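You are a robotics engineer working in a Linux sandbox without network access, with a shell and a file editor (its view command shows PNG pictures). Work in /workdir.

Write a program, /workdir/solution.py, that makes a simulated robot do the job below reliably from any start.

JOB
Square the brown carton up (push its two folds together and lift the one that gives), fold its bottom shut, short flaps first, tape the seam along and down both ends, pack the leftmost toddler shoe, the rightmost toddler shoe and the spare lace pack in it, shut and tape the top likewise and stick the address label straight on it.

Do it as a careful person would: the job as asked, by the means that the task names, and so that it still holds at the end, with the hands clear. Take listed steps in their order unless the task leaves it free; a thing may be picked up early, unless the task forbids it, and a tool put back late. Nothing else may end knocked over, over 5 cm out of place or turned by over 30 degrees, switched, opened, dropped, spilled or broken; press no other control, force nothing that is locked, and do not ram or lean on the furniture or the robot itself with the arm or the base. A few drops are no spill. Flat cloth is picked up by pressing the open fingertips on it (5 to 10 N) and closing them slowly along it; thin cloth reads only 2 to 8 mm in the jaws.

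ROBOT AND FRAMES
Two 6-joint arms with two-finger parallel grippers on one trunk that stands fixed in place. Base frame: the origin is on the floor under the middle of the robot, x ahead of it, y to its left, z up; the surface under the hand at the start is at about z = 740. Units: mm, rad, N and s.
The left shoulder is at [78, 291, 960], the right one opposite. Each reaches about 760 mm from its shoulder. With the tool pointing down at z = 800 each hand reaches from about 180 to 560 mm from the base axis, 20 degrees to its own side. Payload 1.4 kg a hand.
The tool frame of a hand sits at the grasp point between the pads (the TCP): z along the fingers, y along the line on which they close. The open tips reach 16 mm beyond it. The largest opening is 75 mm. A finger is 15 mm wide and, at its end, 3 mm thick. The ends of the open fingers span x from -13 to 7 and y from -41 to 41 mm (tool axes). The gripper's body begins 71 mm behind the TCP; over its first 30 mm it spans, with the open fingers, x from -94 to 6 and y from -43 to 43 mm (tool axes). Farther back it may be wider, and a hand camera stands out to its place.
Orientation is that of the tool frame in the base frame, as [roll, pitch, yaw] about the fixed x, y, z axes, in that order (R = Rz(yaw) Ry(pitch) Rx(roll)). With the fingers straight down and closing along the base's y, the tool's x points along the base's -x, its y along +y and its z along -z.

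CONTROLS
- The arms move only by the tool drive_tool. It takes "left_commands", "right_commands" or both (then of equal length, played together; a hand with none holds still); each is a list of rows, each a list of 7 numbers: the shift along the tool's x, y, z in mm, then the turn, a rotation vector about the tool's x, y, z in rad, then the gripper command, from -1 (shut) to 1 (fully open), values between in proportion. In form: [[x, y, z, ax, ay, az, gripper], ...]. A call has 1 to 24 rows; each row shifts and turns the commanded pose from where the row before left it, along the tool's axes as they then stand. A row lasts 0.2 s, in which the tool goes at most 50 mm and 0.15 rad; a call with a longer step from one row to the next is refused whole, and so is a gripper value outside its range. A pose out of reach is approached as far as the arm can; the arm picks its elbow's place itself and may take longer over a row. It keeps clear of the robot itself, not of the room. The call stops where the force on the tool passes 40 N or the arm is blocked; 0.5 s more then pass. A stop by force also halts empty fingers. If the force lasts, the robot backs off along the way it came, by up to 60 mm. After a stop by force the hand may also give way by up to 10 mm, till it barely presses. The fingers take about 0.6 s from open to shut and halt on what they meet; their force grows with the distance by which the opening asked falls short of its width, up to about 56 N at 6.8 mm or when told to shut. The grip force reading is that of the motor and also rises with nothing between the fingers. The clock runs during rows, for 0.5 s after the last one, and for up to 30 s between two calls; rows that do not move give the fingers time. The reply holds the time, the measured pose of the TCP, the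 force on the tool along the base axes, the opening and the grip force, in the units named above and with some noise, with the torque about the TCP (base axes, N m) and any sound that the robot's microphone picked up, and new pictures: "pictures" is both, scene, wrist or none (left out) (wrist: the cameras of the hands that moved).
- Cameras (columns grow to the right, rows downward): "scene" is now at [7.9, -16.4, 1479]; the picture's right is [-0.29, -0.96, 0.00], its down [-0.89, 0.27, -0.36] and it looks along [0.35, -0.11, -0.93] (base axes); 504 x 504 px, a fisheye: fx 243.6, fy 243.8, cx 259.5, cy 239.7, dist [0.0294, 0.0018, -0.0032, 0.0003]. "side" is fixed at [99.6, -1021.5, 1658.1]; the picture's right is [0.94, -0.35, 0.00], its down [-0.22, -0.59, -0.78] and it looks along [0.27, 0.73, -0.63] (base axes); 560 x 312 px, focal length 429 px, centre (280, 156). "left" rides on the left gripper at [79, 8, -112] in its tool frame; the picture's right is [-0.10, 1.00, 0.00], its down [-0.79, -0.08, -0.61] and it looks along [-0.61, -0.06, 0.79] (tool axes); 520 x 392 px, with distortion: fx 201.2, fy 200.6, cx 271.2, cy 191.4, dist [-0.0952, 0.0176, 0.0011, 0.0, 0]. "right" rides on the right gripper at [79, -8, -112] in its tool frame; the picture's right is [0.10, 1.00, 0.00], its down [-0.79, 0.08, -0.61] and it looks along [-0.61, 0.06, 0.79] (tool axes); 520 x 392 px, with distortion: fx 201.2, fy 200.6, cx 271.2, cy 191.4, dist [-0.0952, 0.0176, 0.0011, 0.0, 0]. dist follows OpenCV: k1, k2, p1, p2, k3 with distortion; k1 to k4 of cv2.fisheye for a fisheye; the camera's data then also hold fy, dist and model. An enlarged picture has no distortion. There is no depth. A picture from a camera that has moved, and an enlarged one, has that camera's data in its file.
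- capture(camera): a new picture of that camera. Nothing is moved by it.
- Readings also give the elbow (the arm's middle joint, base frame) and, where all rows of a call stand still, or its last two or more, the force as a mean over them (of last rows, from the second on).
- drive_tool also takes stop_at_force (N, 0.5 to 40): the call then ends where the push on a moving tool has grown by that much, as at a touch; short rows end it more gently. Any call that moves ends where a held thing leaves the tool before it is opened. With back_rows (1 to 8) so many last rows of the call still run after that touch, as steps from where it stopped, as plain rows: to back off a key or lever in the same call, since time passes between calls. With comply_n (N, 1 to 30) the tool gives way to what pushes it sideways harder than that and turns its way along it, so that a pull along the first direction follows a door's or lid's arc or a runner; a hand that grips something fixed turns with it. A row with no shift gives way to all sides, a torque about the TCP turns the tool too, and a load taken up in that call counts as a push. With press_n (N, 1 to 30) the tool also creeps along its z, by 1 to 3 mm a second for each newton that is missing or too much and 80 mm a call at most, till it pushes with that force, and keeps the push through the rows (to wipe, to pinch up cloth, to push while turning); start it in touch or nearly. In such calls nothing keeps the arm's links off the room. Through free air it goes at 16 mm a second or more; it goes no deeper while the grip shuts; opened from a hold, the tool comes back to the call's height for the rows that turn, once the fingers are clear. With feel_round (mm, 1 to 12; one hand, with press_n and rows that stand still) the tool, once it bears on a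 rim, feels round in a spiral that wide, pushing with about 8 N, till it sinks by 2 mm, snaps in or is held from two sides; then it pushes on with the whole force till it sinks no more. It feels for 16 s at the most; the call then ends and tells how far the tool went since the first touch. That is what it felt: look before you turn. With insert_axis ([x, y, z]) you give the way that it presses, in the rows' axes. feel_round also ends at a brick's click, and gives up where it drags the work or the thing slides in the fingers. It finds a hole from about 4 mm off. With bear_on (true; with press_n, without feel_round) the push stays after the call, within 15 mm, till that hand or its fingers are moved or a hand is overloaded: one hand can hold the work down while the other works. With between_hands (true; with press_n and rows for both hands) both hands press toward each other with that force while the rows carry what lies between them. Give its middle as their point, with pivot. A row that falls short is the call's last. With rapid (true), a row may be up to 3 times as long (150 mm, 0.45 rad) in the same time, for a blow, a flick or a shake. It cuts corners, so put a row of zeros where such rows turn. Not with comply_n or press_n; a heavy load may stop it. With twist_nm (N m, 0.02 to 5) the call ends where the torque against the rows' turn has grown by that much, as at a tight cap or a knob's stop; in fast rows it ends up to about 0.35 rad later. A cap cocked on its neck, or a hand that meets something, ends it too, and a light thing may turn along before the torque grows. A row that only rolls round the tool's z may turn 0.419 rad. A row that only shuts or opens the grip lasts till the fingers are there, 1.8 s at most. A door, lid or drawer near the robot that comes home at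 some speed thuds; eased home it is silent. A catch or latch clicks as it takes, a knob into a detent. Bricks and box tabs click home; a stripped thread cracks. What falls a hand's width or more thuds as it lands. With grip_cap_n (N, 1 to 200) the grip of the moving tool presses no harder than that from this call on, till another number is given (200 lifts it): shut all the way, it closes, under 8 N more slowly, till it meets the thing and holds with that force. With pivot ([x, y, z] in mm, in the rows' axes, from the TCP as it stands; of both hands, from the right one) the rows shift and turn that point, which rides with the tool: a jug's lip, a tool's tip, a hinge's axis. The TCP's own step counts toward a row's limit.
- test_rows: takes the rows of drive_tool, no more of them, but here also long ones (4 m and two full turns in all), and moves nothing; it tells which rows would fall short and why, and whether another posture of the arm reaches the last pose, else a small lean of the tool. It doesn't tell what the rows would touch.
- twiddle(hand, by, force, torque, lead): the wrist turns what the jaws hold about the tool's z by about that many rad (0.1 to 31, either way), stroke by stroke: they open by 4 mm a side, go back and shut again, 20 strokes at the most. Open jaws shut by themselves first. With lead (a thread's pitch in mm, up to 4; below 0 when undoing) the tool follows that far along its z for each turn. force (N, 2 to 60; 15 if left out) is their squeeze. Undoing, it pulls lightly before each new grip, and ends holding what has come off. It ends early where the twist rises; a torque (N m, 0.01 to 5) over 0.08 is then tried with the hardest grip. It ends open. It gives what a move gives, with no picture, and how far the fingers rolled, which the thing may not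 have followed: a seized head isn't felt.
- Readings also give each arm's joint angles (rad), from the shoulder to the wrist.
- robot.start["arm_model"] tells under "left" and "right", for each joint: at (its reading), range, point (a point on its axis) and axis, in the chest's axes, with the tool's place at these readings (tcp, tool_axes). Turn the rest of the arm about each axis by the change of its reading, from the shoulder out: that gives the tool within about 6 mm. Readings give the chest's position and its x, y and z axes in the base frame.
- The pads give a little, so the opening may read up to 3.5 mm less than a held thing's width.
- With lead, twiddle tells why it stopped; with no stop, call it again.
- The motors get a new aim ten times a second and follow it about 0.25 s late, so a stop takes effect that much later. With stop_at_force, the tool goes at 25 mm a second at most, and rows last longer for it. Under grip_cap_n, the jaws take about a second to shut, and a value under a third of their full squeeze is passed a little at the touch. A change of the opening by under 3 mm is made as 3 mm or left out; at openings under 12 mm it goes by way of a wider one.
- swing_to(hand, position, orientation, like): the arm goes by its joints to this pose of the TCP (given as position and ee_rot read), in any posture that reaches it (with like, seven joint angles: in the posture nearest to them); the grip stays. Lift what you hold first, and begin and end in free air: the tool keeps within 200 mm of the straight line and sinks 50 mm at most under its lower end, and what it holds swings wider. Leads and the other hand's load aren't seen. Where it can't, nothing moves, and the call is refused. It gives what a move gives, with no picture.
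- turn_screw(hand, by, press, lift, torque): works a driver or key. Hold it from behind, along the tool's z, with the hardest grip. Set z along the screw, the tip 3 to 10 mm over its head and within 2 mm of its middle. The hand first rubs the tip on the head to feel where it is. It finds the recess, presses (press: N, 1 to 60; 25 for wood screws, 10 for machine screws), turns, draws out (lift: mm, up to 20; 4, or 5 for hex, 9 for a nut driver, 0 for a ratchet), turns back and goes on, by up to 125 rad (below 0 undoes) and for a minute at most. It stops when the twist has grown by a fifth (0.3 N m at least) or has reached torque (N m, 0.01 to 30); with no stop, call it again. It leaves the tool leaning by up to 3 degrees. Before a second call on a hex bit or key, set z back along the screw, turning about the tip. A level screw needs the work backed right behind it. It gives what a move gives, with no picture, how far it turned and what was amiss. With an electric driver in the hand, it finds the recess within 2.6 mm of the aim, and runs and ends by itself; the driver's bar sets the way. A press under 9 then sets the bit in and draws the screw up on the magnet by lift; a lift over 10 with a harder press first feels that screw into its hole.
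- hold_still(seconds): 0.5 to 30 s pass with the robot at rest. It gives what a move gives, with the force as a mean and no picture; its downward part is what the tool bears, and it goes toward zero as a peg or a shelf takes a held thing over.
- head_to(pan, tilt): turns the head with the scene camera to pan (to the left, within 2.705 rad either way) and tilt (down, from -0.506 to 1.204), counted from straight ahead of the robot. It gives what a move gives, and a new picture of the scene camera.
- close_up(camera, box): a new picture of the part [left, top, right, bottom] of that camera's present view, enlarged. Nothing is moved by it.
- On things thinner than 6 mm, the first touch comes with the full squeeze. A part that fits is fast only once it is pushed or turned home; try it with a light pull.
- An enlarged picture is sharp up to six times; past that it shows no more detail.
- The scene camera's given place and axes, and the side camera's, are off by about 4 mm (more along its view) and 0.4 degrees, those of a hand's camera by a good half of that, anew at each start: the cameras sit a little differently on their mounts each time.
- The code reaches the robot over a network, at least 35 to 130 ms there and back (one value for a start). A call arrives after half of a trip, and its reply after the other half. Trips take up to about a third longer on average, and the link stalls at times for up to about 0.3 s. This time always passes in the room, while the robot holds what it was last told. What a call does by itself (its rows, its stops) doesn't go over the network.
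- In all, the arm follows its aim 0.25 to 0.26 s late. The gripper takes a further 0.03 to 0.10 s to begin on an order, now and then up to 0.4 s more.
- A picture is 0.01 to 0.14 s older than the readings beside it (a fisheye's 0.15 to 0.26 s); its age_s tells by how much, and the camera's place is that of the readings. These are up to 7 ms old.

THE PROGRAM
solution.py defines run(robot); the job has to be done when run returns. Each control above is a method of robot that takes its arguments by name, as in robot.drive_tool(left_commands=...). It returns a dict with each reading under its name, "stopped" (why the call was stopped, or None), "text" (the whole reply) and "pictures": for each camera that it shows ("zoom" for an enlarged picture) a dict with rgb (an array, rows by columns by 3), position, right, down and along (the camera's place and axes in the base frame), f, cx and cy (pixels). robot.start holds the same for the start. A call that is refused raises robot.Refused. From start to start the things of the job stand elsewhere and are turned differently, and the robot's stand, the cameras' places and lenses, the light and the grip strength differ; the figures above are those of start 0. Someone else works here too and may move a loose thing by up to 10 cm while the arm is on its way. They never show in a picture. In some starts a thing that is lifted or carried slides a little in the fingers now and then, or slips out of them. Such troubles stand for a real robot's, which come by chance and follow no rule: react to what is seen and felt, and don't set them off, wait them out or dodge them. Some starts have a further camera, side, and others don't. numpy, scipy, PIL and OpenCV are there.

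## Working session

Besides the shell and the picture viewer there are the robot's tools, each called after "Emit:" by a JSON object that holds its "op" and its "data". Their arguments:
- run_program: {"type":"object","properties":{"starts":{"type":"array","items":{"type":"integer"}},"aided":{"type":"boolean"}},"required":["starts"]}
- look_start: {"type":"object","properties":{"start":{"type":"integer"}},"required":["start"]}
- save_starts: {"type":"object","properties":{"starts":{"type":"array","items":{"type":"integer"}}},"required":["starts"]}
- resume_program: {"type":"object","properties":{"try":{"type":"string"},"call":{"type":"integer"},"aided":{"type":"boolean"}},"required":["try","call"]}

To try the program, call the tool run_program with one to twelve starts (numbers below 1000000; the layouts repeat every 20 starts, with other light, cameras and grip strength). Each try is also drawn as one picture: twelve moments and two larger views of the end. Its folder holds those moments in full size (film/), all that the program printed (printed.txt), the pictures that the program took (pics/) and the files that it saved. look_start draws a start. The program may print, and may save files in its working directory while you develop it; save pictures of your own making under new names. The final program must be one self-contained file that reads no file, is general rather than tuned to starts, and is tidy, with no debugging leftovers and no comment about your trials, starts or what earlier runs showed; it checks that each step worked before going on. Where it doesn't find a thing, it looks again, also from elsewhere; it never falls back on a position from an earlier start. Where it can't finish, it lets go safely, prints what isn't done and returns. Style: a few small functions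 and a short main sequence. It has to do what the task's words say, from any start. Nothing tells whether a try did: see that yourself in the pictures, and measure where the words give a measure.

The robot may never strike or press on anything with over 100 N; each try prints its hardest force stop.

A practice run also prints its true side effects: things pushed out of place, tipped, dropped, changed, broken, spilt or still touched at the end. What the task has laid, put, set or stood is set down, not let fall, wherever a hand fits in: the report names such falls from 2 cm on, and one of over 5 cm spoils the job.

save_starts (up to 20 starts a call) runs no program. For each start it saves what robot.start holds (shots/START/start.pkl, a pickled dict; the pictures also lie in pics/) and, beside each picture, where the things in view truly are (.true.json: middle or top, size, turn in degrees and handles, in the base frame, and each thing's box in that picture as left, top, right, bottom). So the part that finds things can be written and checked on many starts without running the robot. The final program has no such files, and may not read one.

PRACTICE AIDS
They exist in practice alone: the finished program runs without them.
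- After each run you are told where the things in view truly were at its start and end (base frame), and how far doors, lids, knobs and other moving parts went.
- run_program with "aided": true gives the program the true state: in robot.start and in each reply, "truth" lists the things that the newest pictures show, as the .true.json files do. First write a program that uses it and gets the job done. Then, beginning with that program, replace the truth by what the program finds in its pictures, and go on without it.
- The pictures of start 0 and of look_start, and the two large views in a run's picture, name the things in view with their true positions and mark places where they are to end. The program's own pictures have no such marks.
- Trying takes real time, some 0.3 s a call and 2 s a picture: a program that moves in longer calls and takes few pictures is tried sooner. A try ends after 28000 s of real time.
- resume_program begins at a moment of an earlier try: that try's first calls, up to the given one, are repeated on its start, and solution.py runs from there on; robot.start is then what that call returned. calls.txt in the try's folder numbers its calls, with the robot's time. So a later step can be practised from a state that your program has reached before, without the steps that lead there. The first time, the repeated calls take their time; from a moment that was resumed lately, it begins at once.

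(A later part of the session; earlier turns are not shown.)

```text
truly, at the start (base frame, mm): toddler shoe middle [754.0, 61.0, 771.0], turned -154.0 degrees; brown carton inside top [477.0, -117.0, 828.0], turned -149.0 degrees; toddler shoe middle [647.0, -16.0, 771.0], turned -147.0 degrees; spare lace pack middle [623.0, 146.0, 754.0], turned -81.0 degrees; address label middle [765.0, -127.0, 815.0], turned -135.0 degrees; brown carton back bottom flap middle [306.0, -163.0, 752.0], turned to 0.0 degrees (shut 90.0, open 0.0); brown carton right bottom flap middle [278.0, -184.0, 745.0], turned to -0.0 degrees (shut 90.0, open 0.0); brown carton back wall middle [354.0, -243.0, 752.0], turned to 178.0 degrees (shut 90.0, open 0.0); brown carton front bottom flap middle [451.0, -75.0, 742.0], turned to 0.0 degrees (shut 90.0, open 0.0); brown carton back top flap middle [403.0, -324.0, 752.0], turned to 0.0 degrees (shut 90.0, open 0.0); brown carton left bottom flap middle [483.0, -60.0, 749.0], turned to 0.0 degrees (shut 90.0, open 0.0); brown carton left wall middle [530.0, -137.0, 749.0], turned to 2.0 degrees (shut 90.0, open 0.0); red tape gun middle [231.0, -458.0, 769.0], turned 11.0 degrees; brown carton front top flap middle [548.0, -236.0, 742.0], turned to 0.0 degrees (shut 90.0, open 0.0); brown carton left top flap middle [576.0, -214.0, 749.0], turned to 0.0 degrees (shut 90.0, open 0.0)
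truly, at the end (base frame, mm): brown carton middle [367.0, -240.0, 792.0], turned 133.0 degrees; toddler shoe middle [487.0, -190.0, 779.0], turned -143.0 degrees; brown carton inside top [430.0, -181.0, 748.0], turned 133.0 degrees; toddler shoe middle [436.0, -238.0, 779.0], turned -141.0 degrees; spare lace pack middle [484.0, -233.0, 790.0], turned -50.0 degrees; address label middle [393.0, -215.0, 846.0], turned -137.0 degrees; red tape gun middle [231.0, -459.0, 769.0], turned 9.0 degrees; shoe wipe middle [-50.0, -538.0, 747.0], its own corners [[-51.0, -528.0, 749.0], [-56.0, -539.0, 744.0], [-48.0, -550.0, 746.0], [-44.0, -543.0, 741.0]], 49% lying open; yellow tub middle [-21.0, -700.0, 767.0], turned -58.0 degrees; brown carton front top flap middle [398.0, -211.0, 843.0], turned to 89.4 degrees (shut 90.0, open 0.0)
truly, parts that move: brown carton back bottom flap turns from 90 (shut) to 0 (open) degrees: 0 at the start, -28.2 to 90.3 on the way, 90 at the end; brown carton right bottom flap turns from 90 (shut) to 0 (open) degrees: -0 at the start, -1.6 to 159.6 on the way, 89.7 at the end; brown carton back wall turns from 90 (shut) to 0 (open) degrees: 178 at the start, 45 to 178 on the way, 90.8 at the end; brown carton front bottom flap turns from 90 (shut) to 0 (open) degrees: 0 at the start, -0.7 to 90.4 on the way, 90 at the end; brown carton back top flap turns from 90 (shut) to 0 (open) degrees: 0 at the start, -2.2 to 90.3 on the way, 90.2 at the end; brown carton left bottom flap turns from 90 (shut) to 0 (open) degrees: 0 at the start, 0 to 160 on the way, 89.7 at the end; brown carton left wall turns from 90 (shut) to 0 (open) degrees: 2 at the start, 2 to 135 on the way, 89.2 at the end; brown carton front top flap turns from 90 (shut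) to 0 (open) degrees: 0 at the start, -1.1 to 89.5 on the way, 89.4 at the end
The carton is packed, taped and labelled.

start 375: the program ran to its end; ended at 1134 s after 628 calls; force stops 0; side effects: none; picture: runs/117_start375/film.png
truly, at the start (base frame, mm): brown carton middle [366.0, -46.0, 742.0], turned -110.0 degrees; toddler shoe middle [592.0, 221.0, 771.0], turned -146.0 degrees; brown carton inside top [324.0, -31.0, 828.0], turned -110.0 degrees; toddler shoe middle [578.0, 85.0, 771.0], turned -137.0 degrees; spare lace pack middle [460.0, 154.0, 754.0], turned -67.0 degrees; address label middle [691.0, -73.0, 815.0], turned -101.0 degrees; brown carton front bottom flap middle [278.0, -14.0, 742.0], turned to 0.0 degrees (shut 90.0, open 0.0); brown carton left bottom flap middle [294.0, 18.0, 749.0], turned to 0.0 degrees (shut 90.0, open 0.0); brown carton back bottom flap middle [220.0, -174.0, 752.0], turned to 0.0 degrees (shut 90.0, open 0.0); brown carton left wall middle [378.0, -13.0, 749.0], turned to 2.0 degrees (shut 90.0, open 0.0); brown carton back wall middle [308.0, -206.0, 752.0], turned to 178.0 degrees (shut 90.0, open 0.0); brown carton left top flap middle [463.0, -44.0, 749.0], turned to 0.0 degrees (shut 90.0, open 0.0); brown carton front top flap middle [454.0, -78.0, 742.0], turned to 0.0 degrees (shut 90.0, open 0.0); brown carton back top flap middle [396.0, -238.0, 752.0], turned to 0.0 degrees (shut 90.0, open 0.0)
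truly, at the end (base frame, mm): brown carton middle [362.0, -244.0, 792.0], turned 132.0 degrees; toddler shoe middle [485.0, -195.0, 779.0], turned -135.0 degrees; brown carton inside top [426.0, -186.0, 748.0], turned 132.0 degrees; toddler shoe middle [429.0, -247.0, 779.0], turned -140.0 degrees; spare lace pack middle [479.0, -239.0, 786.0], turned -46.0 degrees; address label middle [397.0, -212.0, 845.0], turned -137.0 degrees; red tape gun middle [304.0, -511.0, 769.0], turned 50.0 degrees; shoe wipe middle [43.0, -612.0, 747.0], its own corners [[39.0, -602.0, 749.0], [37.0, -614.0, 744.0], [47.0, -623.0, 746.0], [50.0, -615.0, 741.0]], 49% lying open; yellow tub middle [109.0, -762.0, 767.0], turned -44.0 degrees; brown carton front top flap middle [394.0, -215.0, 843.0], turned to 89.7 degrees (shut 90.0, open 0.0); unlaced sneaker middle [-90.0, -757.0, 800.0], turned 136.0 degrees
truly, parts that move: brown carton front bottom flap turns from 90 (shut) to 0 (open) degrees: 0 at the start, 0 to 90 on the way, 90 at the end; brown carton left bottom flap turns from 90 (shut) to 0 (open) degrees: 0 at the start, 0 to 162.9 on the way, 89.7 at the end; brown carton back bottom flap turns from 90 (shut) to 0 (open) degrees: 0 at the start, -30.6 to 90.4 on the way, 90 at the end; brown carton left wall turns from 90 (shut) to 0 (open) degrees: 2 at the start, 2 to 135 on the way, 89.2 at the end; brown carton back wall turns from 90 (shut) to 0 (open) degrees: 178 at the start, 45 to 178 on the way, 90.8 at the end; brown carton left top flap turns from 90 (shut) to 0 (open) degrees: 0 at the start, -12 to 101 on the way, 89.9 at the end; brown carton front top flap turns from 90 (shut) to 0 (open) degrees: 0 at the start, -4.3 to 89.8 on the way, 89.7 at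 the end; brown carton back top flap turns from 90 (shut) to 0 (open) degrees: 0 at the start, -0.5 to 90.3 on the way, 90.2 at the end
The carton is packed, taped and labelled.

start 376: the program ran to its end; ended at 1156 s after 626 calls; force stops 0; side effects: none; picture: runs/117_start376/film.png
truly, at the start (base frame, mm): toddler shoe middle [535.0, 156.0, 771.0], turned -134.0 degrees; brown carton inside top [360.0, -90.0, 828.0], turned -109.0 degrees; toddler shoe middle [468.0, 67.0, 771.0], turned -128.0 degrees; spare lace pack middle [369.0, 140.0, 754.0], turned 39.0 degrees; address label middle [669.0, -21.0, 815.0], turned -131.0 degrees; brown carton front bottom flap middle [313.0, -74.0, 742.0], turned to 0.0 degrees (shut 90.0, open 0.0); brown carton left bottom flap middle [328.0, -42.0, 749.0], turned to 0.0 degrees (shut 90.0, open 0.0); brown carton left wall middle [413.0, -71.0, 749.0], turned to 2.0 degrees (shut 90.0, open 0.0); brown carton back bottom flap middle [258.0, -235.0, 752.0], turned to 0.0 degrees (shut 90.0, open 0.0); brown carton back wall middle [347.0, -265.0, 752.0], turned to 178.0 degrees (shut 90.0, open 0.0); brown carton right bottom flap middle [251.0, -269.0, 745.0], turned to -0.0 degrees (shut 90.0, open 0.0); brown carton left top flap middle [498.0, -100.0, 749.0], turned to 0.0 degrees (shut 90.0, open 0.0); brown carton front top flap middle [491.0, -134.0, 742.0], turned to 0.0 degrees (shut 90.0, open 0.0); brown carton right wall middle [336.0, -298.0, 745.0], turned to 2.0 degrees (shut 90.0, open 0.0); brown carton back top flap middle [436.0, -295.0, 752.0], turned to 0.0 degrees (shut 90.0, open 0.0); brown carton right top flap middle [421.0, -327.0, 745.0], turned to -0.0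 degrees (shut 90.0, open 0.0)
truly, at the end (base frame, mm): brown carton middle [363.0, -152.0, 792.0], turned 136.0 degrees; toddler shoe middle [481.0, -97.0, 779.0], turned -133.0 degrees; brown carton inside top [423.0, -90.0, 748.0], turned 136.0 degrees; toddler shoe middle [428.0, -150.0, 779.0], turned -140.0 degrees; spare lace pack middle [478.0, -140.0, 786.0], turned -46.0 degrees; address label middle [394.0, -123.0, 845.0], turned -133.0 degrees; red tape gun middle [215.0, -536.0, 769.0], turned 34.0 degrees; shoe wipe middle [52.0, -703.0, 747.0], its own corners [[47.0, -695.0, 749.0], [47.0, -706.0, 744.0], [59.0, -714.0, 746.0], [60.0, -706.0, 741.0]], 49% lying open; brown carton right wall middle [335.0, -4.0, 792.0], turned to 89.2 degrees (shut 90.0, open 0.0); brown carton right top flap middle [366.0, -34.0, 837.0], turned to 93.2 degrees (shut 90.0, open 0.0)
truly, parts that move: brown carton front bottom flap turns from 90 (shut) to 0 (open) degrees: 0 at the start, 0 to 90.3 on the way, 90 at the end; brown carton left bottom flap turns from 90 (shut) to 0 (open) degrees: 0 at the start, 0 to 165 on the way, 89.7 at the end; brown carton left wall turns from 90 (shut) to 0 (open) degrees: 2 at the start, 2 to 135 on the way, 89.2 at the end; brown carton back bottom flap turns from 90 (shut) to 0 (open) degrees: 0 at the start, -29.6 to 90.3 on the way, 90 at the end; brown carton back wall turns from 90 (shut) to 0 (open) degrees: 178 at the start, 45 to 178 on the way, 90.8 at the end; brown carton right bottom flap turns from 90 (shut) to 0 (open) degrees: -0 at the start, -1.1 to 160.9 on the way, 89.7 at the end; brown carton left top flap turns from 90 (shut) to 0 (open) degrees: 0 at the start, -11.9 to 98.7 on the way, 89.9 at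 the end; brown carton front top flap turns from 90 (shut) to 0 (open) degrees: 0 at the start, -1.5 to 89.8 on the way, 89.7 at the end
The carton is packed, taped and labelled.
```

```bash
cd /workdir; head -c 600 runs/117_start368/calls.txt; echo; grep -n -i "stop\|left the tool\|short\|thud" runs/117_start368/calls.txt | cut -c1-260 | head -30; ls runs/117_start368/ runs/117_start368/film; ls runs/117_start368/pics/*.png | tail -45 | xargs -n1 basename | tr '\n' ' '
```

```text
1 1.1 s head_to
2 2.4 s head_to
3 5.9 s drive_tool
4 6.7 s swing_to
5 7.5 s swing_to
6 7.5 s close_up
7 7.7 s close_up
8 8.2 s close_up
9 8.4 s close_up
10 8.6 s close_up
11 10.8 s drive_tool
12 10.9 s capture
13 11.1 s close_up
14 11.4 s close_up
15 12.0 s close_up
16 12.1 s close_up
17 15.6 s drive_tool
18 15.7 s capture
19 18.5 s drive_tool
20 18.6 s capture
21 21.2 s drive_tool
22 21.2 s capture
23 24.1 s drive_tool
24 24.1 s capture
25 26.5 s drive_tool
26 26.6 s capture
27 29.4 s drive_tool
28 29.5 s capture
29 32.9 s drive_tool
30 33.0 s capture
31 36.6 s drive_tool
32 37.3 s close_up
3
runs/117_start368/:
calls.txt
film
film.png
pics
printed.txt
solution.py

runs/117_start368/film:
00_0s.png
01_41s.png
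02_79s.png
03_136s.png
04_222s.png
05_309s.png
06_482s.png
07_633s.png
08_783s.png
09_970s.png
10_1133s.png
11_1386s.png
730_right.png 731_zoom.png 733_right.png 734_zoom.png 736_right.png 737_zoom.png 739_right.png 740_zoom.png 743_right.png 760_zoom.png 762_right.png 763_zoom.png 765_right.png 766_zoom.png 768_right.png 769_zoom.png 772_right.png 773_zoom.png 775_right.png 776_zoom.png 779_right.png 796_zoom.png 798_right.png 799_zoom.png 801_right.png 802_zoom.png 804_right.png 805_zoom.png 807_right.png 808_zoom.png 810_right.png 811_zoom.png 814_right.png 832_zoom.png 834_right.png 835_zoom.png 837_right.png 838_zoom.png 840_right.png 841_zoom.png 843_right.png 844_zoom.png 846_right.png 847_zoom.png 850_right.png 
```

View /workdir/runs/117_start368/film.png

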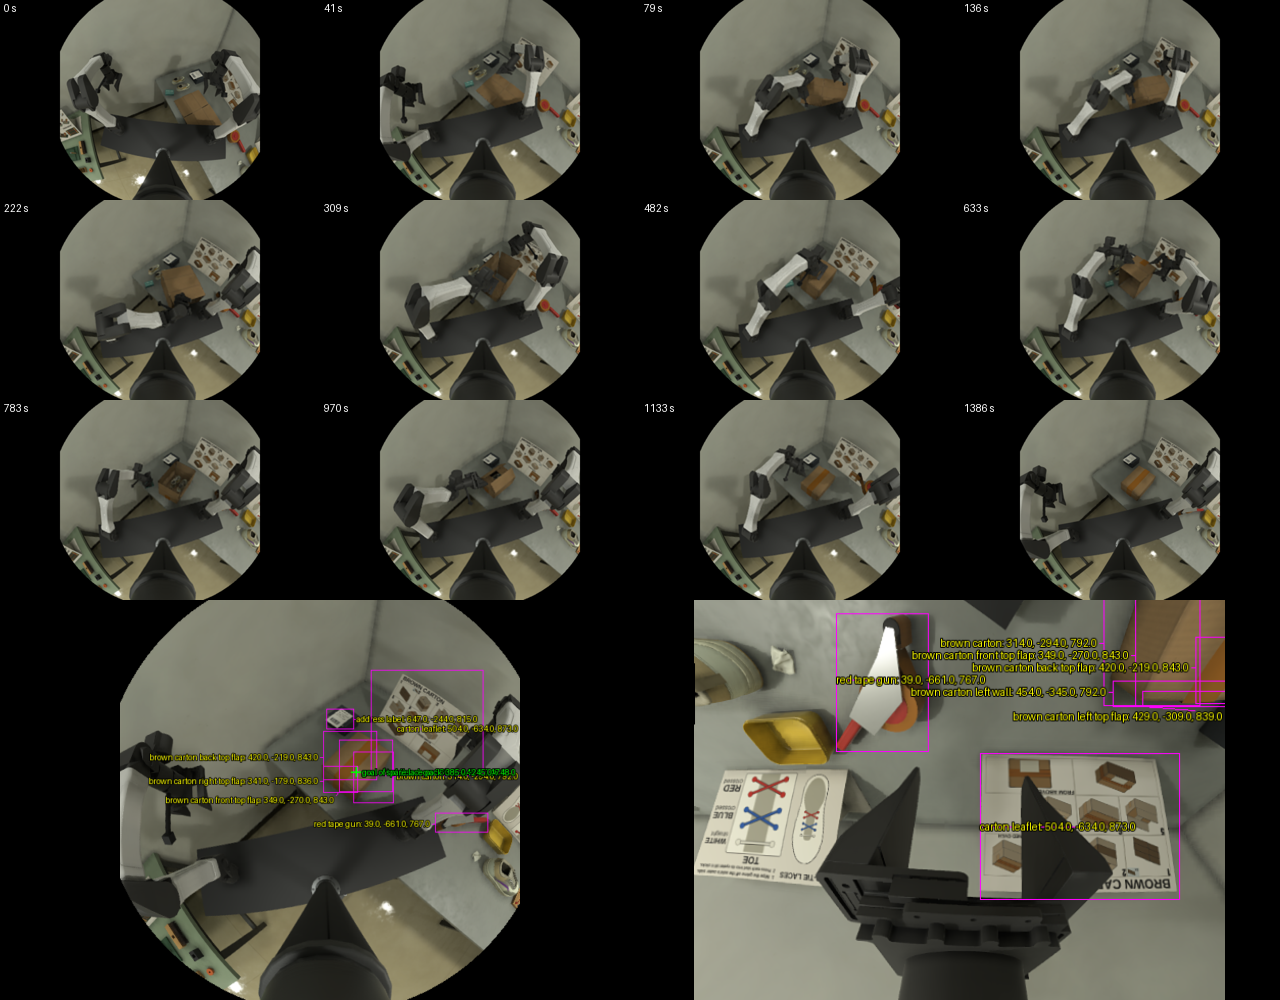

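```bash
cd /workdir; tail -150 runs/117_start369/calls.txt | awk '{printf "%s:%s:%s ", $1,$2,substr($4,1,5)}'; echo; ls runs/117_start369/pics/*.png | tail -24 | xargs -n1 basename | tr '\n' ' '
```

```text
653:1210.5:drive 654:1212.4:drive 655:1213.8:drive 656:1214.5:drive 657:1215.3:drive 658:1216.0:drive 659:1216.1:close 660:1216.4:close 661:1218.9:drive 662:1220.1:drive 663:1221.9:drive 664:1223.9:drive 665:1225.9:drive 666:1227.0:drive 667:1227.8:drive 668:1228.6:drive 669:1229.3:drive 670:1231.3:drive 671:1232.4:drive 672:1234.3:drive 673:1236.3:drive 674:1238.3:drive 675:1239.5:drive 676:1240.2:drive 677:1241.0:drive 678:1241.7:drive 679:1243.7:drive 680:1244.9:drive 681:1246.7:drive 682:1248.8:drive 683:1250.7:drive 684:1251.9:drive 685:1252.7:drive 686:1253.4:drive 687:1254.2:drive 688:1254.2:close 689:1254.5:close 690:1256.9:drive 691:1258.1:drive 692:1259.9:drive 693:1262.0:drive 694:1264.0:drive 695:1265.1:drive 696:1265.9:drive 697:1266.6:drive 698:1267.4:drive 699:1269.4:drive 700:1270.5:drive 701:1272.6:drive 702:1274.6:drive 703:1276.6:drive 704:1277.7:drive 705:1278.5:drive 706:1279.2:drive 707:1280.0:drive 708:1282.0:drive 709:1283.1:drive 710:1285.0:drive 711:1287.0:drive 712:1289.0:drive 713:1290.2:drive 714:1290.9:drive 715:1291.7:drive 716:1292.4:drive 717:1292.5:close 718:1292.9:close 719:1295.3:drive 720:1296.5:drive 721:1298.3:drive 722:1300.4:drive 723:1302.3:drive 724:1303.5:drive 725:1304.2:drive 726:1305.0:drive 727:1305.7:drive 728:1307.7:drive 729:1308.9:drive 730:1310.7:drive 731:1312.8:drive 732:1314.8:drive 733:1315.9:drive 734:1316.7:drive 735:1317.4:drive 736:1318.2:drive 737:1320.1:drive 738:1321.3:drive 739:1323.2:drive 740:1325.2:drive 741:1327.2:drive 742:1328.3:drive 743:1329.1:drive 744:1329.9:drive 745:1330.6:drive 746:1330.7:close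 747:1331.0:close 748:1333.5:drive 749:1334.7:drive 750:1336.5:drive 751:1338.6:drive 752:1340.6:drive 753:1341.7:drive 754:1342.5:drive 755:1343.2:drive 756:1344.0:drive 757:1346.0:drive 758:1347.1:drive 759:1349.0:drive 760:1351.2:drive 761:1353.2:drive 762:1354.3:drive 763:1355.1:drive 764:1355.9:drive 765:1356.6:drive 766:1358.6:drive 767:1359.7:drive 768:1361.6:drive 769:1363.7:drive 770:1365.6:drive 771:1366.8:drive 772:1367.5:drive 773:1368.3:drive 774:1369.0:drive 775:1369.1:close 776:1369.4:close 777:1371.9:drive 778:1373.0:drive 779:1374.9:drive 780:1377.0:drive 781:1379.0:drive 782:1380.1:drive 783:1380.9:drive 784:1381.6:drive 785:1382.4:drive 786:1384.3:drive 787:1385.5:drive 788:1387.4:drive 789:1389.4:drive 790:1391.4:drive 791:1392.5:drive 792:1393.3:drive 793:1394.1:drive 794:1396.0:drive 795:1397.2:drive 796:1399.0:drive 797:1401.1:drive 798:1403.1:drive 799:1404.2:drive 800:1405.0:drive 801:1405.8:drive 802:1406.5:drive 
541_zoom.png 547_zoom.png 549_zoom.png 555_right.png 568_zoom.png 571_left.png 578_zoom.png 583_zoom.png 646_zoom.png 647_zoom.png 648_zoom.png 649_zoom.png 655_right.png 667_zoom.png 717_zoom.png 718_zoom.png 747_zoom.png 748_zoom.png 776_zoom.png 777_zoom.png 806_zoom.png 807_zoom.png 835_zoom.png 836_zoom.png 
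```

View /workdir/runs/117_start369/film.png

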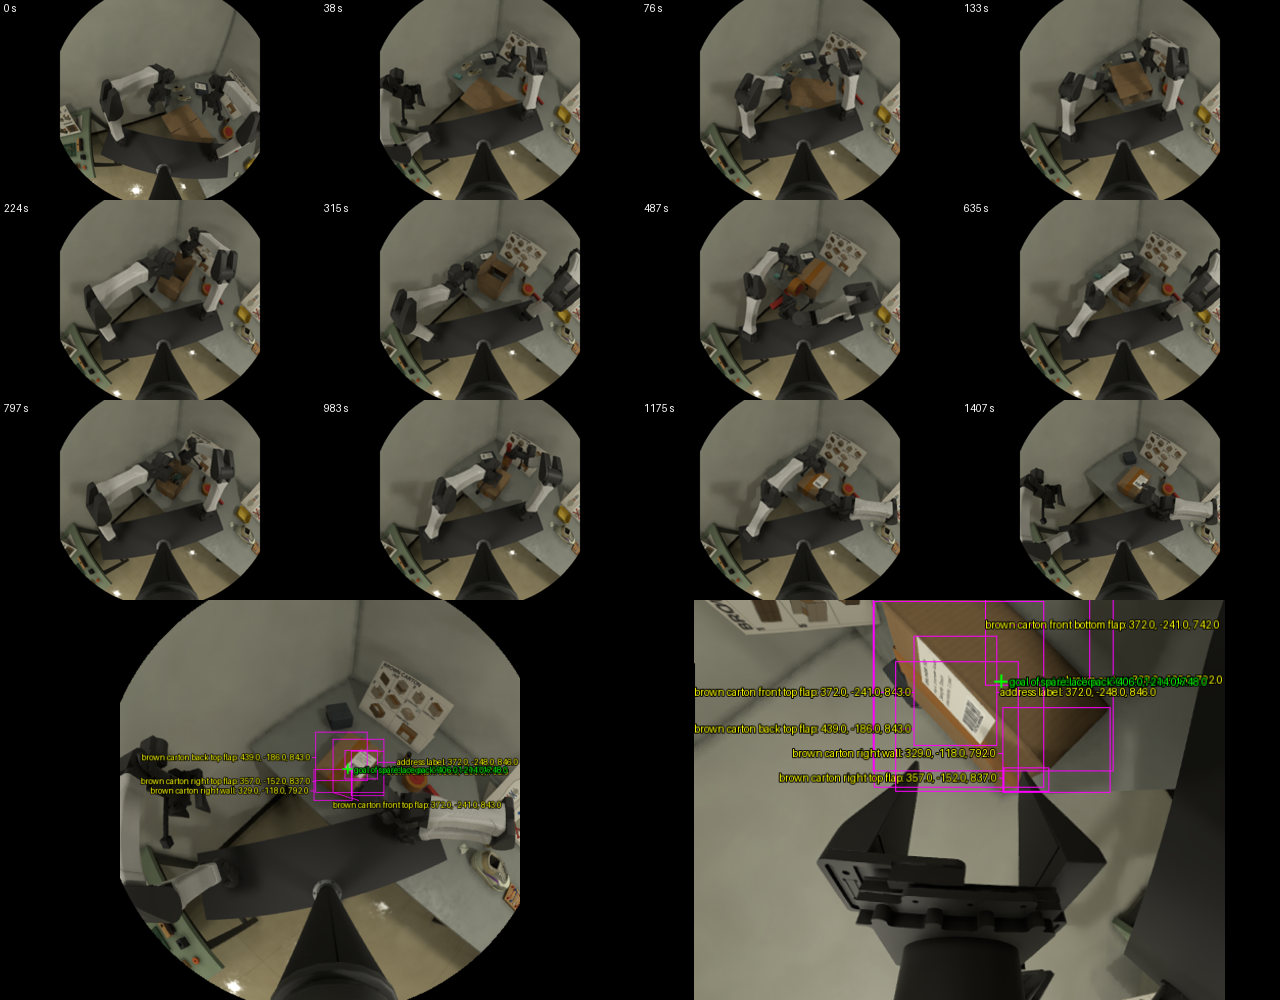

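```bash
cd /workdir && sed -n 600,653p runs/117_start369/calls.txt | awk '{printf "%s:%s:%s ", $1,$2,substr($4,1,5)}'; echo; cat dev/stub.py; cat dev/harness.py; cat tools/t_all.py; cat dev/mock.py
```

```text
600:1120.9:drive 601:1122.7:drive 602:1123.5:drive 603:1124.7:drive 604:1126.2:drive 605:1131.8:drive 606:1137.0:drive 607:1138.4:drive 608:1139.3:drive 609:1140.0:drive 610:1140.1:close 611:1142.1:drive 612:1143.5:drive 613:1148.2:drive 614:1152.1:drive 615:1153.5:drive 616:1154.3:drive 617:1155.1:drive 618:1159.6:drive 619:1161.3:drive 620:1164.5:drive 621:1165.5:drive 622:1169.3:drive 623:1170.2:drive 624:1170.9:drive 625:1171.7:drive 626:1172.5:drive 627:1173.2:drive 628:1174.0:drive 629:1174.9:drive 630:1175.7:drive 631:1177.7:drive 632:1179.1:drive 633:1180.6:drive 634:1184.0:drive 635:1184.8:swing 636:1186.8:drive 637:1188.1:drive 638:1188.9:drive 639:1189.6:drive 640:1190.4:drive 641:1192.3:drive 642:1193.7:drive 643:1195.4:drive 644:1197.5:drive 645:1199.5:drive 646:1200.8:drive 647:1201.6:drive 648:1202.4:drive 649:1203.1:drive 650:1205.1:drive 651:1206.4:drive 652:1208.3:drive 653:1210.5:drive 
import sys; sys.path.insert(0,'/workdir/dev')
from full import *
def run(robot): go(robot,tries=3)
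"dev only: loads sol/*.py into one namespace, adds checkpoints and truth eyes"
import sys,glob,pickle,json,os,types
sys.path.insert(0,'/workdir/dev'); sys.path.insert(0,'/workdir/tools')
import numpy as np
np.set_printoptions(precision=1,suppress=True,linewidth=200)
S=types.ModuleType('S'); sys.modules['S']=S
for f in sorted(glob.glob('/workdir/sol/*.py')): exec(compile(open(f).read(),f,'exec'),S.__dict__)
from S import *
import cv2
LAY=pickle.load(open('/workdir/looks/layouts.pkl','rb'))
def things(k):
    L=LAY[k]; fl=Frame(*L['flat'][0][:2],740,L['flat'][0][2]); R=[('shoe',s,(54,143,63)) for s in L['shoes']]+[('pack',L['pack'][0],(75,45,28))]
    R+=[('gun',L['gun'][0] if L['gun'] else (*fl.at(vec(365,177,0))[:2],fl.deg+180),(307,125,58))]
    l=L['label'][0]; R+=[('feeder',(*(vec(*l[:2],0)+27*heading(l[2]+90))[:2],l[2]),(120,118,75))]
    lf=[o for o in L['other'] if 'leaflet' in o[0]]
    if lf: R+=[('leaflet',lf[0][1],(420,193,265))]
    elif k in(0,2,4,5,7,8,11,17): R+=[('leaflet',(*fl.at(vec(0,429,0))[:2],fl.deg),(420,193,265))]
    return R
class Tap:
    "counts calls, keeps checkpoints"
    def __init__(s,robot): s.r=robot; s.start=robot.start; s.Refused=robot.Refused; s.n=0; s.last=robot.start; s.truth=robot.start.get('truth')
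    def __getattr__(s,name):
        def f(**k):
            r=getattr(s.r,name)(**k); s.n+=1
            if 'left_position' in r: s.last=r
            if 'truth' in r: s.truth=r['truth']
            if r.get('pictures'): s.pic=r
            if name=='drive_tool':
                x=[l for l in r['text'].split('\n') if l and not l.startswith(('stops so','time','left_','right_','chest','head pan','left joints','right joints'))]
                if x and x[0].replace(', rip','')!='heard: rip': print('   !',s.n,' '.join(x)[:150])
            return r
        return f
def slack(hand, goal):
    q = inverse(hand, goal.point - goal.turn @ goal.at, goal.turn)
    return min((q - LOW).min(), (HIGH - q).min())
def key(r): return np.r_[r['time'],r['left_position'],r['right_position']]
class Dev:
    def __init__(s,robot,Eyes=None):
        s.tap=Tap(robot); s.arms=Arms(s.tap); s.eyes=(Eyes or TruthEyes)(s.arms); s.v={}
        if robot.start['time']>0:
            for f in sorted(glob.glob('/workdir/runs/*/ck_*.pkl'),key=os.path.getmtime)[::-1]:
                with open(f,'rb') as h:
                    k=pickle.load(h); d=key(robot.start)-k
                    if -.1<d[0]<9 and abs(d[1:]).max()<3:
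                        s.tap.n,s.arms.left,s.arms.right,e,s.v=pickle.load(h); s.eyes.__dict__.update(e); print('resumed',f[9:]); break
            else: raise SystemExit('no checkpoint')
    def mark(s,name):
        with open(f'ck_{name}.pkl','wb') as h:
            pickle.dump(key(s.tap.last),h); pickle.dump((s.tap.n,s.arms.left,s.arms.right,{k:v for k,v in s.eyes.__dict__.items() if k not in('arms','r')},s.v),h)
        print('== %s: call %d t%d'%(name,s.tap.n,s.tap.last['time']))
    def show(s,tag=''):
        print('  ',tag,*['| %s miss%s w%.0f'%(h[0],s.arms[h].miss().round().astype(int),s.arms[h].opening) for h in SIDE])
    def zoom(s,cam,P,half):
        from cam import Cam
        try: c=Cam(s.tap.capture(camera=cam)['pictures'][cam])
        except s.tap.Refused: cam='scene'; c=Cam(s.tap.capture(camera=cam)['pictures'][cam])
        u,v=c.project(np.array(P,float)); H,W=c.rgb.shape[:2]; a=half;b=half*H/W
        u=np.clip(u,a,W-a);v=np.clip(v,b,H-b)
        return s.tap.close_up(camera=cam,box=[int(x) for x in(u-a,v-b,u+a,v+b)])
def show(F): return '(%.0f,%.0f,%.0f,%.0f)'%(*F.origin,F.deg)
class TruthEyes:
    def __init__(s,arms): s.arms=arms; s.k=None
    def layout(s,k):
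        s.k=k; m=np.ones((300,400),'uint8')
        for n,p,sz in things(k):
            P=Frame(*p[:2],0,p[2]).at(np.array([(i*sz[0]/2,j*sz[1]/2,0) for i,j in((1,1),(1,-1),(-1,-1),(-1,1))]))
            if n=='gun': P=Frame(*p[:2],0,p[2]).at(np.c_[[(-153,-30),(-153,-5),(-20,-5),(-10,45),(35,63),(80,45),(95,0),(135,-20),(153,-45),(150,-62),(90,-62),(-20,-32)],np.zeros(12)])
            cv2.fillPoly(m,[((P[:,1::-1]+[1000,200])/4).round().astype('int32')],0)
        s.map=4*(cv2.distanceTransform(m,cv2.DIST_L2,5)-cv2.distanceTransform(1-m,cv2.DIST_L2,5))
    def room(s,P): i=((P[...,:2]+[200,1000])/4).round().astype(int); return s.map[i[...,0],i[...,1]].min(-1)
    def zoom(s,P,half):
        u,v=np.clip(s.head.pixels(P),half,504-half)
        return s.arms.robot.close_up(camera='scene',box=[int(x) for x in(u-half,v-half,u+half,v+half)])
    def keep(s,tag,r,**more):
        pickle.dump(dict(pic=next(iter(r['pictures'].values())),truth=r['truth'],arms={h:(s.arms[h].tcp,s.arms[h].turn,s.arms[h].opening) for h in SIDE},**more),open('d_%03d_%s.pkl'%(s.arms.robot.n,tag),'wb'))
    def truth(s,P=None,half=90):
        s.r=s.zoom(P,half) if P is not None else s.arms.robot.capture(camera='scene')
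        s.T=s.r['truth']; return {t['name']:t for t in s.T}
    def survey(s):
        s.head=Picture(s.arms.call('head_to',pan=-.3,tilt=1.1)['pictures']['scene']); f=s.flat()
        s.layout(int(np.argmin([f.apart(Frame(*L['flat'][0][:2],740,L['flat'][0][2])) for L in LAY])))
        for P in((520,180),(520,-200),(300,-520)): s.keep('survey',s.zoom(vec(*P,740),100))
    def flat(s):
        T=s.truth(); T.update(s.truth(vec(350,-180,740),110)); w,k=[(T['brown carton %s wall'%n],k) for n,k in(('right',-120),('left',120),('back',-85)) if 'brown carton %s wall'%n in T][0]
        a=np.cross(Z,w['axis']); a*=-np.sign(a[1]); f=Frame(*(vec(*w['centre'])+k*a)[:2],740,bearing(a)); print('   flat',show(f)); s.keep('flat',s.r,frame=(*f.origin,f.deg)); return f
    def carton(s,guess=None):
        T=s.truth(guess.origin if guess else vec(330,-220,828),90); C={}; A=[]; B=[]
        g=lambda n:T.get('brown carton'+n)
        ax=[vec(*g(' %s wall'%n)['axis']) for n in('right','back','left') if g(' %s wall'%n)]
        ax=unit(np.mean(ax,0)) if ax else -X if guess is None else Z*np.sign(guess.origin[2]-830)
        for n,L,k,h in(('front',A,1,51),('right',B,1,46.6),('back',A,-1,51),('left',B,-1,46.6)):
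            w=g('' if n=='front' else ' %s wall'%n)
            for e,sg in(('bottom',1),('top',-1)):
                f=g(' %s %s flap'%(n,e))
                if f: L.append(-k*sg*vec(*f['axis'])); C[n]=vec(*f['pivot'])-sg*h*ax
            if w:
                C[n]=vec(*w['centre'])
                if 'pivot' in w and not L: L.append(k*unit(C[n]-w['pivot']))
        if not C: print('   box hidden'); return guess
        a=unit(C['right']-C['left']) if 'left' in C and 'right' in C else unit(np.mean(A,0)) if A else np.cross(ax,np.mean(B,0))
        b=unit(C['back']-C['front']) if 'back' in C and 'front' in C else unit(np.mean(B,0)) if B else np.cross(a,ax)
        c=np.mean([C[n]-o for n,o in(('right',120*a),('left',-120*a),('back',85*b),('front',-85*b)) if n in C],0); F=Frame(*c,wrap(bearing(a)+55,180)-55)
        s.now={''.join(w[0] for w in n.split()[2:]):t['now'] for n,t in sorted(T.items()) if 'now' in t and 'carton' in n}
        s.keep('box',s.r,c=c,a=a,b=b,ax=ax)
        print('   box',show(F),'th%.0f'%np.degrees(np.arccos(a@b)),' '.join('%s%.0f'%(k[:2],v) for k,v in s.now.items() if abs(v)>2.5 and k[1]!='w')); return F
    def roller(s):
        g=s.truth(s.arms.right.place(in_hand(vec(60,-10,20))),60).get('red tape gun'); c,h=vec(*g['centre']),vec(*g['handles'][0]); G=s.arms.right.turn@GUN_GRASP.T; u=unit(h-c); v=unit(np.cross(G[:,2],u)); u0=unit(vec(-93.3,-17.4,0))
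        p=c+u*(ROLLER@u0)+v*(ROLLER@np.cross(Z,u0)); s.keep('roller',s.r,p=p)
        return p
def truly(r):
    T={t['name']:t for t in r.arms.robot.capture(camera='scene').get('truth',[])}; g=T.get('red tape gun')
    if not g: return ''
    c,h=vec(*g['centre']),vec(*g['handles'][0]); A=r.arms.right; G=A.turn@GUN_GRASP.T; u=unit(h-c); v=unit(np.cross(G[:,2],u)); u0=unit(vec(-93.3,-17.4,0)); p=c+u*(ROLLER@u0)+v*(ROLLER@np.cross(Z,u0))
    e=np.degrees(np.cross(G@u0,u))@G
    return '| true %d %d %d dh %d %d %d rot %.1f %.1f'%(*r.box.local(p).round(),*((h-A.place(in_hand(vec(-93.3,-17.4,0))))@G).round(),e[1],e[2])
S.truly=lambda r:''
"all steps on an ideal robot: leans and clearances. t_all.py steps|all layouts"
import sys; sys.path.insert(0,'/workdir/dev')
from mock import *
import io,contextlib
ROOMS=pickle.load(open('/workdir/looks/rooms.pkl','rb'))
_aim=Arm.aim; worst={}
def aim(s,g):
    r=_aim(s,g); tcp,turn=forward(s.hand,s.wish)[:2]; worst[s.hand[0]]=max(worst.get(s.hand[0],(0,)),(round(np.degrees(np.linalg.norm(turn_between(g.turn,turn)))),m.n-n0)); return r
Arm.aim=aim
stiff(); S.print=S.log=lambda *a,**k:None; Arm.strain=lambda s:NIL
def grip(s,h,j,most=200):
    s[h].jaw=j if j else 45 if most<99 else 22 if sys._getframe(1).f_code.co_name=='take_gun' else .3 if sys._getframe(1).f_code.co_name=='take_label' else 3; s.move({h:s[h].goal._replace(jaw=None)}); return s[h].jaw
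Arms.grip=grip
class ME(Eyes):
    def __init__(s,k):
        s.corner=Frame(*ROOMS[k]); WALLS[:]=[s.corner]; s.failures=0; s.places={}; s.T=things(k); s.flaps=s.box=None
        if not any(t[0]=='leaflet' for t in s.T): s.T.append(('leaflet',(*s.corner.at((560 if k==13 else 618,-500,0))[:2],s.corner.deg-90),(420,193,265)))
        def fr(p,o=0): u=bearing(vec(*p[:2],0)-SHOULDER['left']); return Frame(*p[:2],740,u+wrap(p[2]+o-u,180))
        D={n:p for n,p,_ in s.T}; L=LAY[k]
        s.places={SHOE.name:sorted([fr(p,90) for p in L['shoes']],key=lambda f:-f.origin[1]),PACK.name:[fr(D['pack'])],LABEL.name:[fr(L['label'][0],90)],GUN.name:[Frame(*D['gun'][:2],740,wrap(D['gun'][2]))],FLAT.name:[Frame(*L['flat'][0][:2],740,L['flat'][0][2])]}
        g=s.places[GUN.name][0]; s.T=[t for t in s.T if t[0]!='gun']+[('gun',(*g.at((x,y,0))[:2],g.deg+d),sz) for x,y,d,sz in((35,10,0,(88,88,56)),(35,10,45,(88,88,56)),(-89,-17,0,(128,22,44)),(115,-45,0,(76,34,56)))]
        s.leaflet=np.zeros(MAP.shape[:2],'uint8'); cv2.fillConvexPoly(s.leaflet,cv2.convexHull(cells(Frame(*D['leaflet'][:2],740,D['leaflet'][2]).at(block(-210,210,-96,250,0,1)))),1); s.chart()
    def carton(s,f=None,**k): s.flaps=f or s.flaps; s.box.shear=0; s.box.flaps=vec(*s.flaps); return s.box
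    def carton_from(s,h): return s.box
    def label_from(s,h,l): return l
    def label_in(s,h): return h.skew/6,0
    def thing_from(s,h,k): return s.places[k.name][0]
    def peek(s,*a): return s
    def gaping(s): return False
    def tape_on(s,p): return float(p is LANE)
    def find(s,kind,*a): return s.places.get(kind.name) or [s.box.moved(0,-42,-TOP)]
S.look_for=lambda a,e,kind,n=1:e.places[kind.name][0]; S.locate=lambda e,kind,*a:e.places[kind.name]
_slide=S.slide_flat
def slide(a,e,f,end): _slide(a,e,f,end); e.places[FLAT.name]=[end]; notes.append(show(end))
S.slide_flat=slide
_fetch=S.fetch
def fetch_(a,e,kind): notes.append('fetch'); return _fetch(a,e,kind)
S.fetch=fetch_
_steer=S.steer
def steer_(a,e,side,deg,spots): 
    c=e.carton; n=[0]
    def c2(f=None):
        n[0]+=1
        if n[0]>2: e.box=station(e,e.box.origin[2],spots)
        return c()
    e.carton=c2; r=_steer(a,e,side,deg,spots); del e.carton; return r
S.steer=steer_
def seam(arms,e,box):
    R=Roller(arms,box); R.hover(125); arms.move(*[R.goal(*a) for a in ((165,95,92),(163,0,92),(135,0,92),(135,70,92),(60,65,88))]); arms.move(straddle(box,35),side_hold(box,35),side_hold(box,0))
    arms.move(*[R.goal(*a) for a in ((20,65,74),(-20,65,60),(-65,65,41),(-110,65,22),(-140,40,18),(-140,3,27),(-140,3,58),(-160,3,38),(-170,90,38,NIL,-35))],speed=15); R.hover(100); arms.move(side_hold(box,60))
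S.tape_seam=seam
S.reach_down=lambda a,h,over:a.settle(over(0))
_bg=S.best_grasp
def bg(*a):
    r=_bg(*a)
    if len(a)>3: notes.append(' '.join(notes)+' g%d/%d/%d'%r+' '*k)
    return r
S.best_grasp=bg
_lh=S.label_hold
def lh(*a): h=_lh(*a); notes.append(show(a[0])+str(tuple(h))+" "*k); return h
S.label_hold=lh
def surface(box,flaps):
    P=carton_shape(box.origin[2],0,flaps); u=np.linspace(0,1,25)[:,None,None]; v=np.linspace(0,1,15)[None,:,None]
    return box.at(np.concatenate([(p[0]+(p[6]-p[0])*u+(p[2]-p[0])*v).reshape(-1,3) for p in P]))
def watch(name):
    f=getattr(Arms,name)
    def g(s,step,*a,**k):
        i=len(m.log); r=f(s,step,*a,**k); fr=sys._getframe(1)
        if getattr(e,'box',None) and e.flaps:
            Q=surface(e.box,e.flaps)
            for h in step:
                d=[(np.linalg.norm(B[0][:,None]-Q,axis=2).min(1)-B[1]).min() for B in (balls(h,*P[h],J[h]) for n,P,J in m.log[i:])]
                if min(d)<(25 if name=='travel' else 8): near.append('%s:%d-%s-%s %d(%d..%d)'%(fr.f_code.co_name,fr.f_lineno,name,h[0],min(d),d[0],d[-1]))
        return r
    setattr(Arms,name,g)
near=[]
if os.environ.get('DEV'):
    _rows=Arm.rows_to
    def rows_to(s,q,count):
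        fr=sys._getframe(1)
        while fr.f_code.co_name in('move','<listcomp>','settle','shift','travel','g'): fr=fr.f_back
        P=np.array([(lambda t:t[0]+t[1]@s.goal.at)(forward(s.hand,a)) for a in np.linspace(s.told,q,7)]); d=P[-1]-P[0]; L=np.linalg.norm(d); u=d/(L+1e-9)
        dev=np.linalg.norm(P-P[0]-np.clip((P-P[0])@u,0,L)[:,None]*u,axis=1).max(); t='%s:%d-%s %d/%d'%(fr.f_code.co_name,fr.f_lineno,s.hand[0],dev,L)
        if dev>float(os.environ['DEV']) and t not in near and fr.f_code.co_name not in('<module>','rest_hands','grip','seam'): near.append(t)
        return _rows(s,q,count)
    Arm.rows_to=rows_to
if os.environ.get('NEAR'): watch('travel'); watch('settle')
want=range(99) if sys.argv[1]=='all' else list(map(int,sys.argv[1].split(','))); said=set()
for k in map(int,sys.argv[2:]):
    m=Mock(); n0=0; e=ME(k); arms=Arms(m); e.arms=arms; rest_hands(arms)
    for i,(name,fn,*a) in enumerate(STEPS):
        if i>max(want): break
        if min(want)>=20>i: e.box=station(e,ON_BOTTOM); e.places[SHOE.name]=e.places[PACK.name]=[]; e.chart(); continue
        worst.clear(); notes=[]; n0=m.n; m.log=[]
        try:
            if i in(1,2):
                for *eye,side in VIEWS[a[0]]: arms.move({a[0]:Goal(vec(*eye),tool(vec(360,-170,TABLE)-eye,heading(side))@spin(Y,22),75,NIL,HAND_CORNERS[0])},speed=45)
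                arms.move({a[0]:REST[a[0]]})
            elif i: fn(arms,e,*a)
        except Trouble as x: print(k,i,name,'TROUBLE',x); break
        if i not in want or not i: continue
        T=[t for t in e.T if not(t[0] in('shoe','pack') and i>=12 or t[0]=='gun' and 'tape' in name or t[0]=='feeder' and i==20)]
        with contextlib.redirect_stdout(io.StringIO()): W=report(m,T)
        o=' '.join(notes[-1:]+[near.pop(0) for _ in near[:]]+['%s %d@%d'%(n,*v) for n,v in W.items() if v[0]<(0 if n in('ql','qr','mast','plate','hands') else -15 if 'shoe' in n else 8)]+['lean-%s %d@%d'%(h,*v) for h,v in worst.items() if v[0]>7])
        if o and (i,o) not in said: print('%d/%d'%(k,i),o,end=' | '); said.add((i,o))
    print()
"ideal robot: records every Goal passed to Arm.aim and checks sphere clearances"
from harness import *
import col
NEED=np.full(64,30.); NEED[55:60]=(40,45,65,65,55)
class Refused(Exception): pass
class Mock:
    Refused=Refused
    def __init__(s):
        s.P={h:(vec(295,157*k,1000),HANGING.copy()) for h,k in SIDE.items()}; s.jaw={h:75. for h in SIDE}; s.n=0; s.rows=0; s.log=[]; s.start=s.reply()
    def reply(s):
        r=dict(time=0,text='',stopped=None,pictures={})
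        for h,(p,R) in s.P.items(): r.update({h+'_position':p.tolist(),h+'_ee_rot':Rotation.from_matrix(R).as_euler('xyz').tolist(),h+'_grip_width':max(s.jaw[h],3),h+'_joint angles':[0]*7})
        return r
    def head_to(s,**k): return s.reply()
    swing_to=head_to
    def drive_tool(s,pictures=None,**k):
        s.n+=1; C={h:k[h+'_commands'] for h in SIDE if h+'_commands' in k}; n=len(next(iter(C.values()))); s.rows+=n
        for i in range(n):
            for h,c in C.items():
                r=np.array(c[i]); p,R=s.P[h]; assert np.linalg.norm(r[:3])<=50 and np.linalg.norm(r[3:6])<=.15 and abs(r[6])<=1,r
                s.P[h]=(p+R@r[:3],R@Rotation.from_rotvec(r[3:6]).as_matrix()); s.jaw[h]=(r[6]+1)*37.5
            s.log.append((s.n,dict(s.P),dict(s.jaw)))
        return s.reply()
def balls(h,p,R,o):
    B=col.balls(o); P=p+B[:,:3]@R.T; J=forward(h,inverse(h,p,R))[2]; t=np.linspace(0,1,6)[:,None]
    return np.r_[P,J[1]+(J[2]-J[1])*t,J[2]+(J[3]-J[2])*t,[(J[3]+J[4])/2]],np.r_[B[:,3],[42]*6,[40]*6,35]
_b=balls
def balls(h,p,R,o):
    P,r=_b(h,p,R,o); P[-13]=arm_balls(*forward(h,inverse(h,p,R)))[0][3]; r[-13]=36; return P,r
def stiff():
    "goals land exactly"
    S.STIFFNESS[:]=1e9; S.FRICTION[:]=0; Arm.learn=lambda *a,**k:None
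def report(m,boxes=(),tag='',quiet=False):
    W={}
    def low(k,v,n):
        if v<W.get(k,(999,))[0]: W[k]=(v,n)
    for n,P,J in m.log:
        B={h:balls(h,*P[h],J[h]) for h in SIDE}; L=B['left']
        low('hands',col.apart((L[0],L[1]+NEED[-len(L[1]):]),B['right']),n)
        for h in SIDE:
            q=inverse(h,*P[h]); low('q'+h[0],100*min((q-LOW).min(),(HIGH-q).min()),n)
            low('mast',col.apart(B[h],col.MAST)-35,n); low('plate',col.gap((B[h][0][:-13],B[h][1][:-13]),col.PLATE),n)
            for name,p,sz in boxes: low(name,col.gap(B[h],(vec(*p[:2],740+sz[2]/2),spin(Z,p[2]),np.array(sz)/2)),n)
    if not quiet: print(tag,' '.join('%s %d@%d'%(k,*v) for k,v in W.items() if v[0]<25),'| calls',m.n,'rows',m.rows)
    m.log=[]; return W
def gunballs(p,R):
    G=R@GUN_GRASP.T; return col.gun_spheres(p+R@in_hand(ROLLER),G)
def wedge(Sp,p):
    "gap to the leaning leaflet"
    L=Frame(*p[:2],740,p[2]).local(Sp[0]); n=unit(vec(0,-265,150)); d=np.maximum.reduce([(L-vec(0,-96,0))@n,abs(L[:,0])-210,L[:,2]-265]); return (d-Sp[1]).min()
def report(m,boxes=(),tag='',gun=False,box=None,lim=20):
    W={}
    def low(k,v,n):
        if v<W.get(k,(999,))[0]: W[k]=(v,n-m.log[0][0])
    for n,P,J in m.log:
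        B={h:balls(h,*P[h],J[h]) for h in SIDE}; L=B['left']
        low('hands',col.apart((L[0],L[1]+NEED[-len(L[1]):]),B['right']),n)
        for h in SIDE: q=inverse(h,*P[h]); low('q'+h[0],100*min((q-LOW).min(),(HIGH-q).min())+13.5,n)
        if gun: B['gun']=gunballs(*P['right']); low('gun-left',col.apart(L,B['gun']),n); low('gun-table',(B['gun'][0][:,2]-B['gun'][1]).min()-740,n)
        for h,Sp in B.items():
            low('mast',col.apart(Sp,col.MAST)-35,n); low('plate',col.gap(Sp if h=='gun' else (Sp[0][:-13],Sp[1][:-13]),col.PLATE),n)
            for name,p,sz in boxes: low(h[0]+'-'+name,wedge(Sp,p) if name=='leaflet' else col.gap(Sp,(vec(*p[:2],740+sz[2]/2),spin(Z,p[2]),np.array(sz)/2)),n)
    print(tag,' '.join('%s %d@%d'%(k,*v) for k,v in W.items() if v[0]<lim))
    m.log=[]; return W
```

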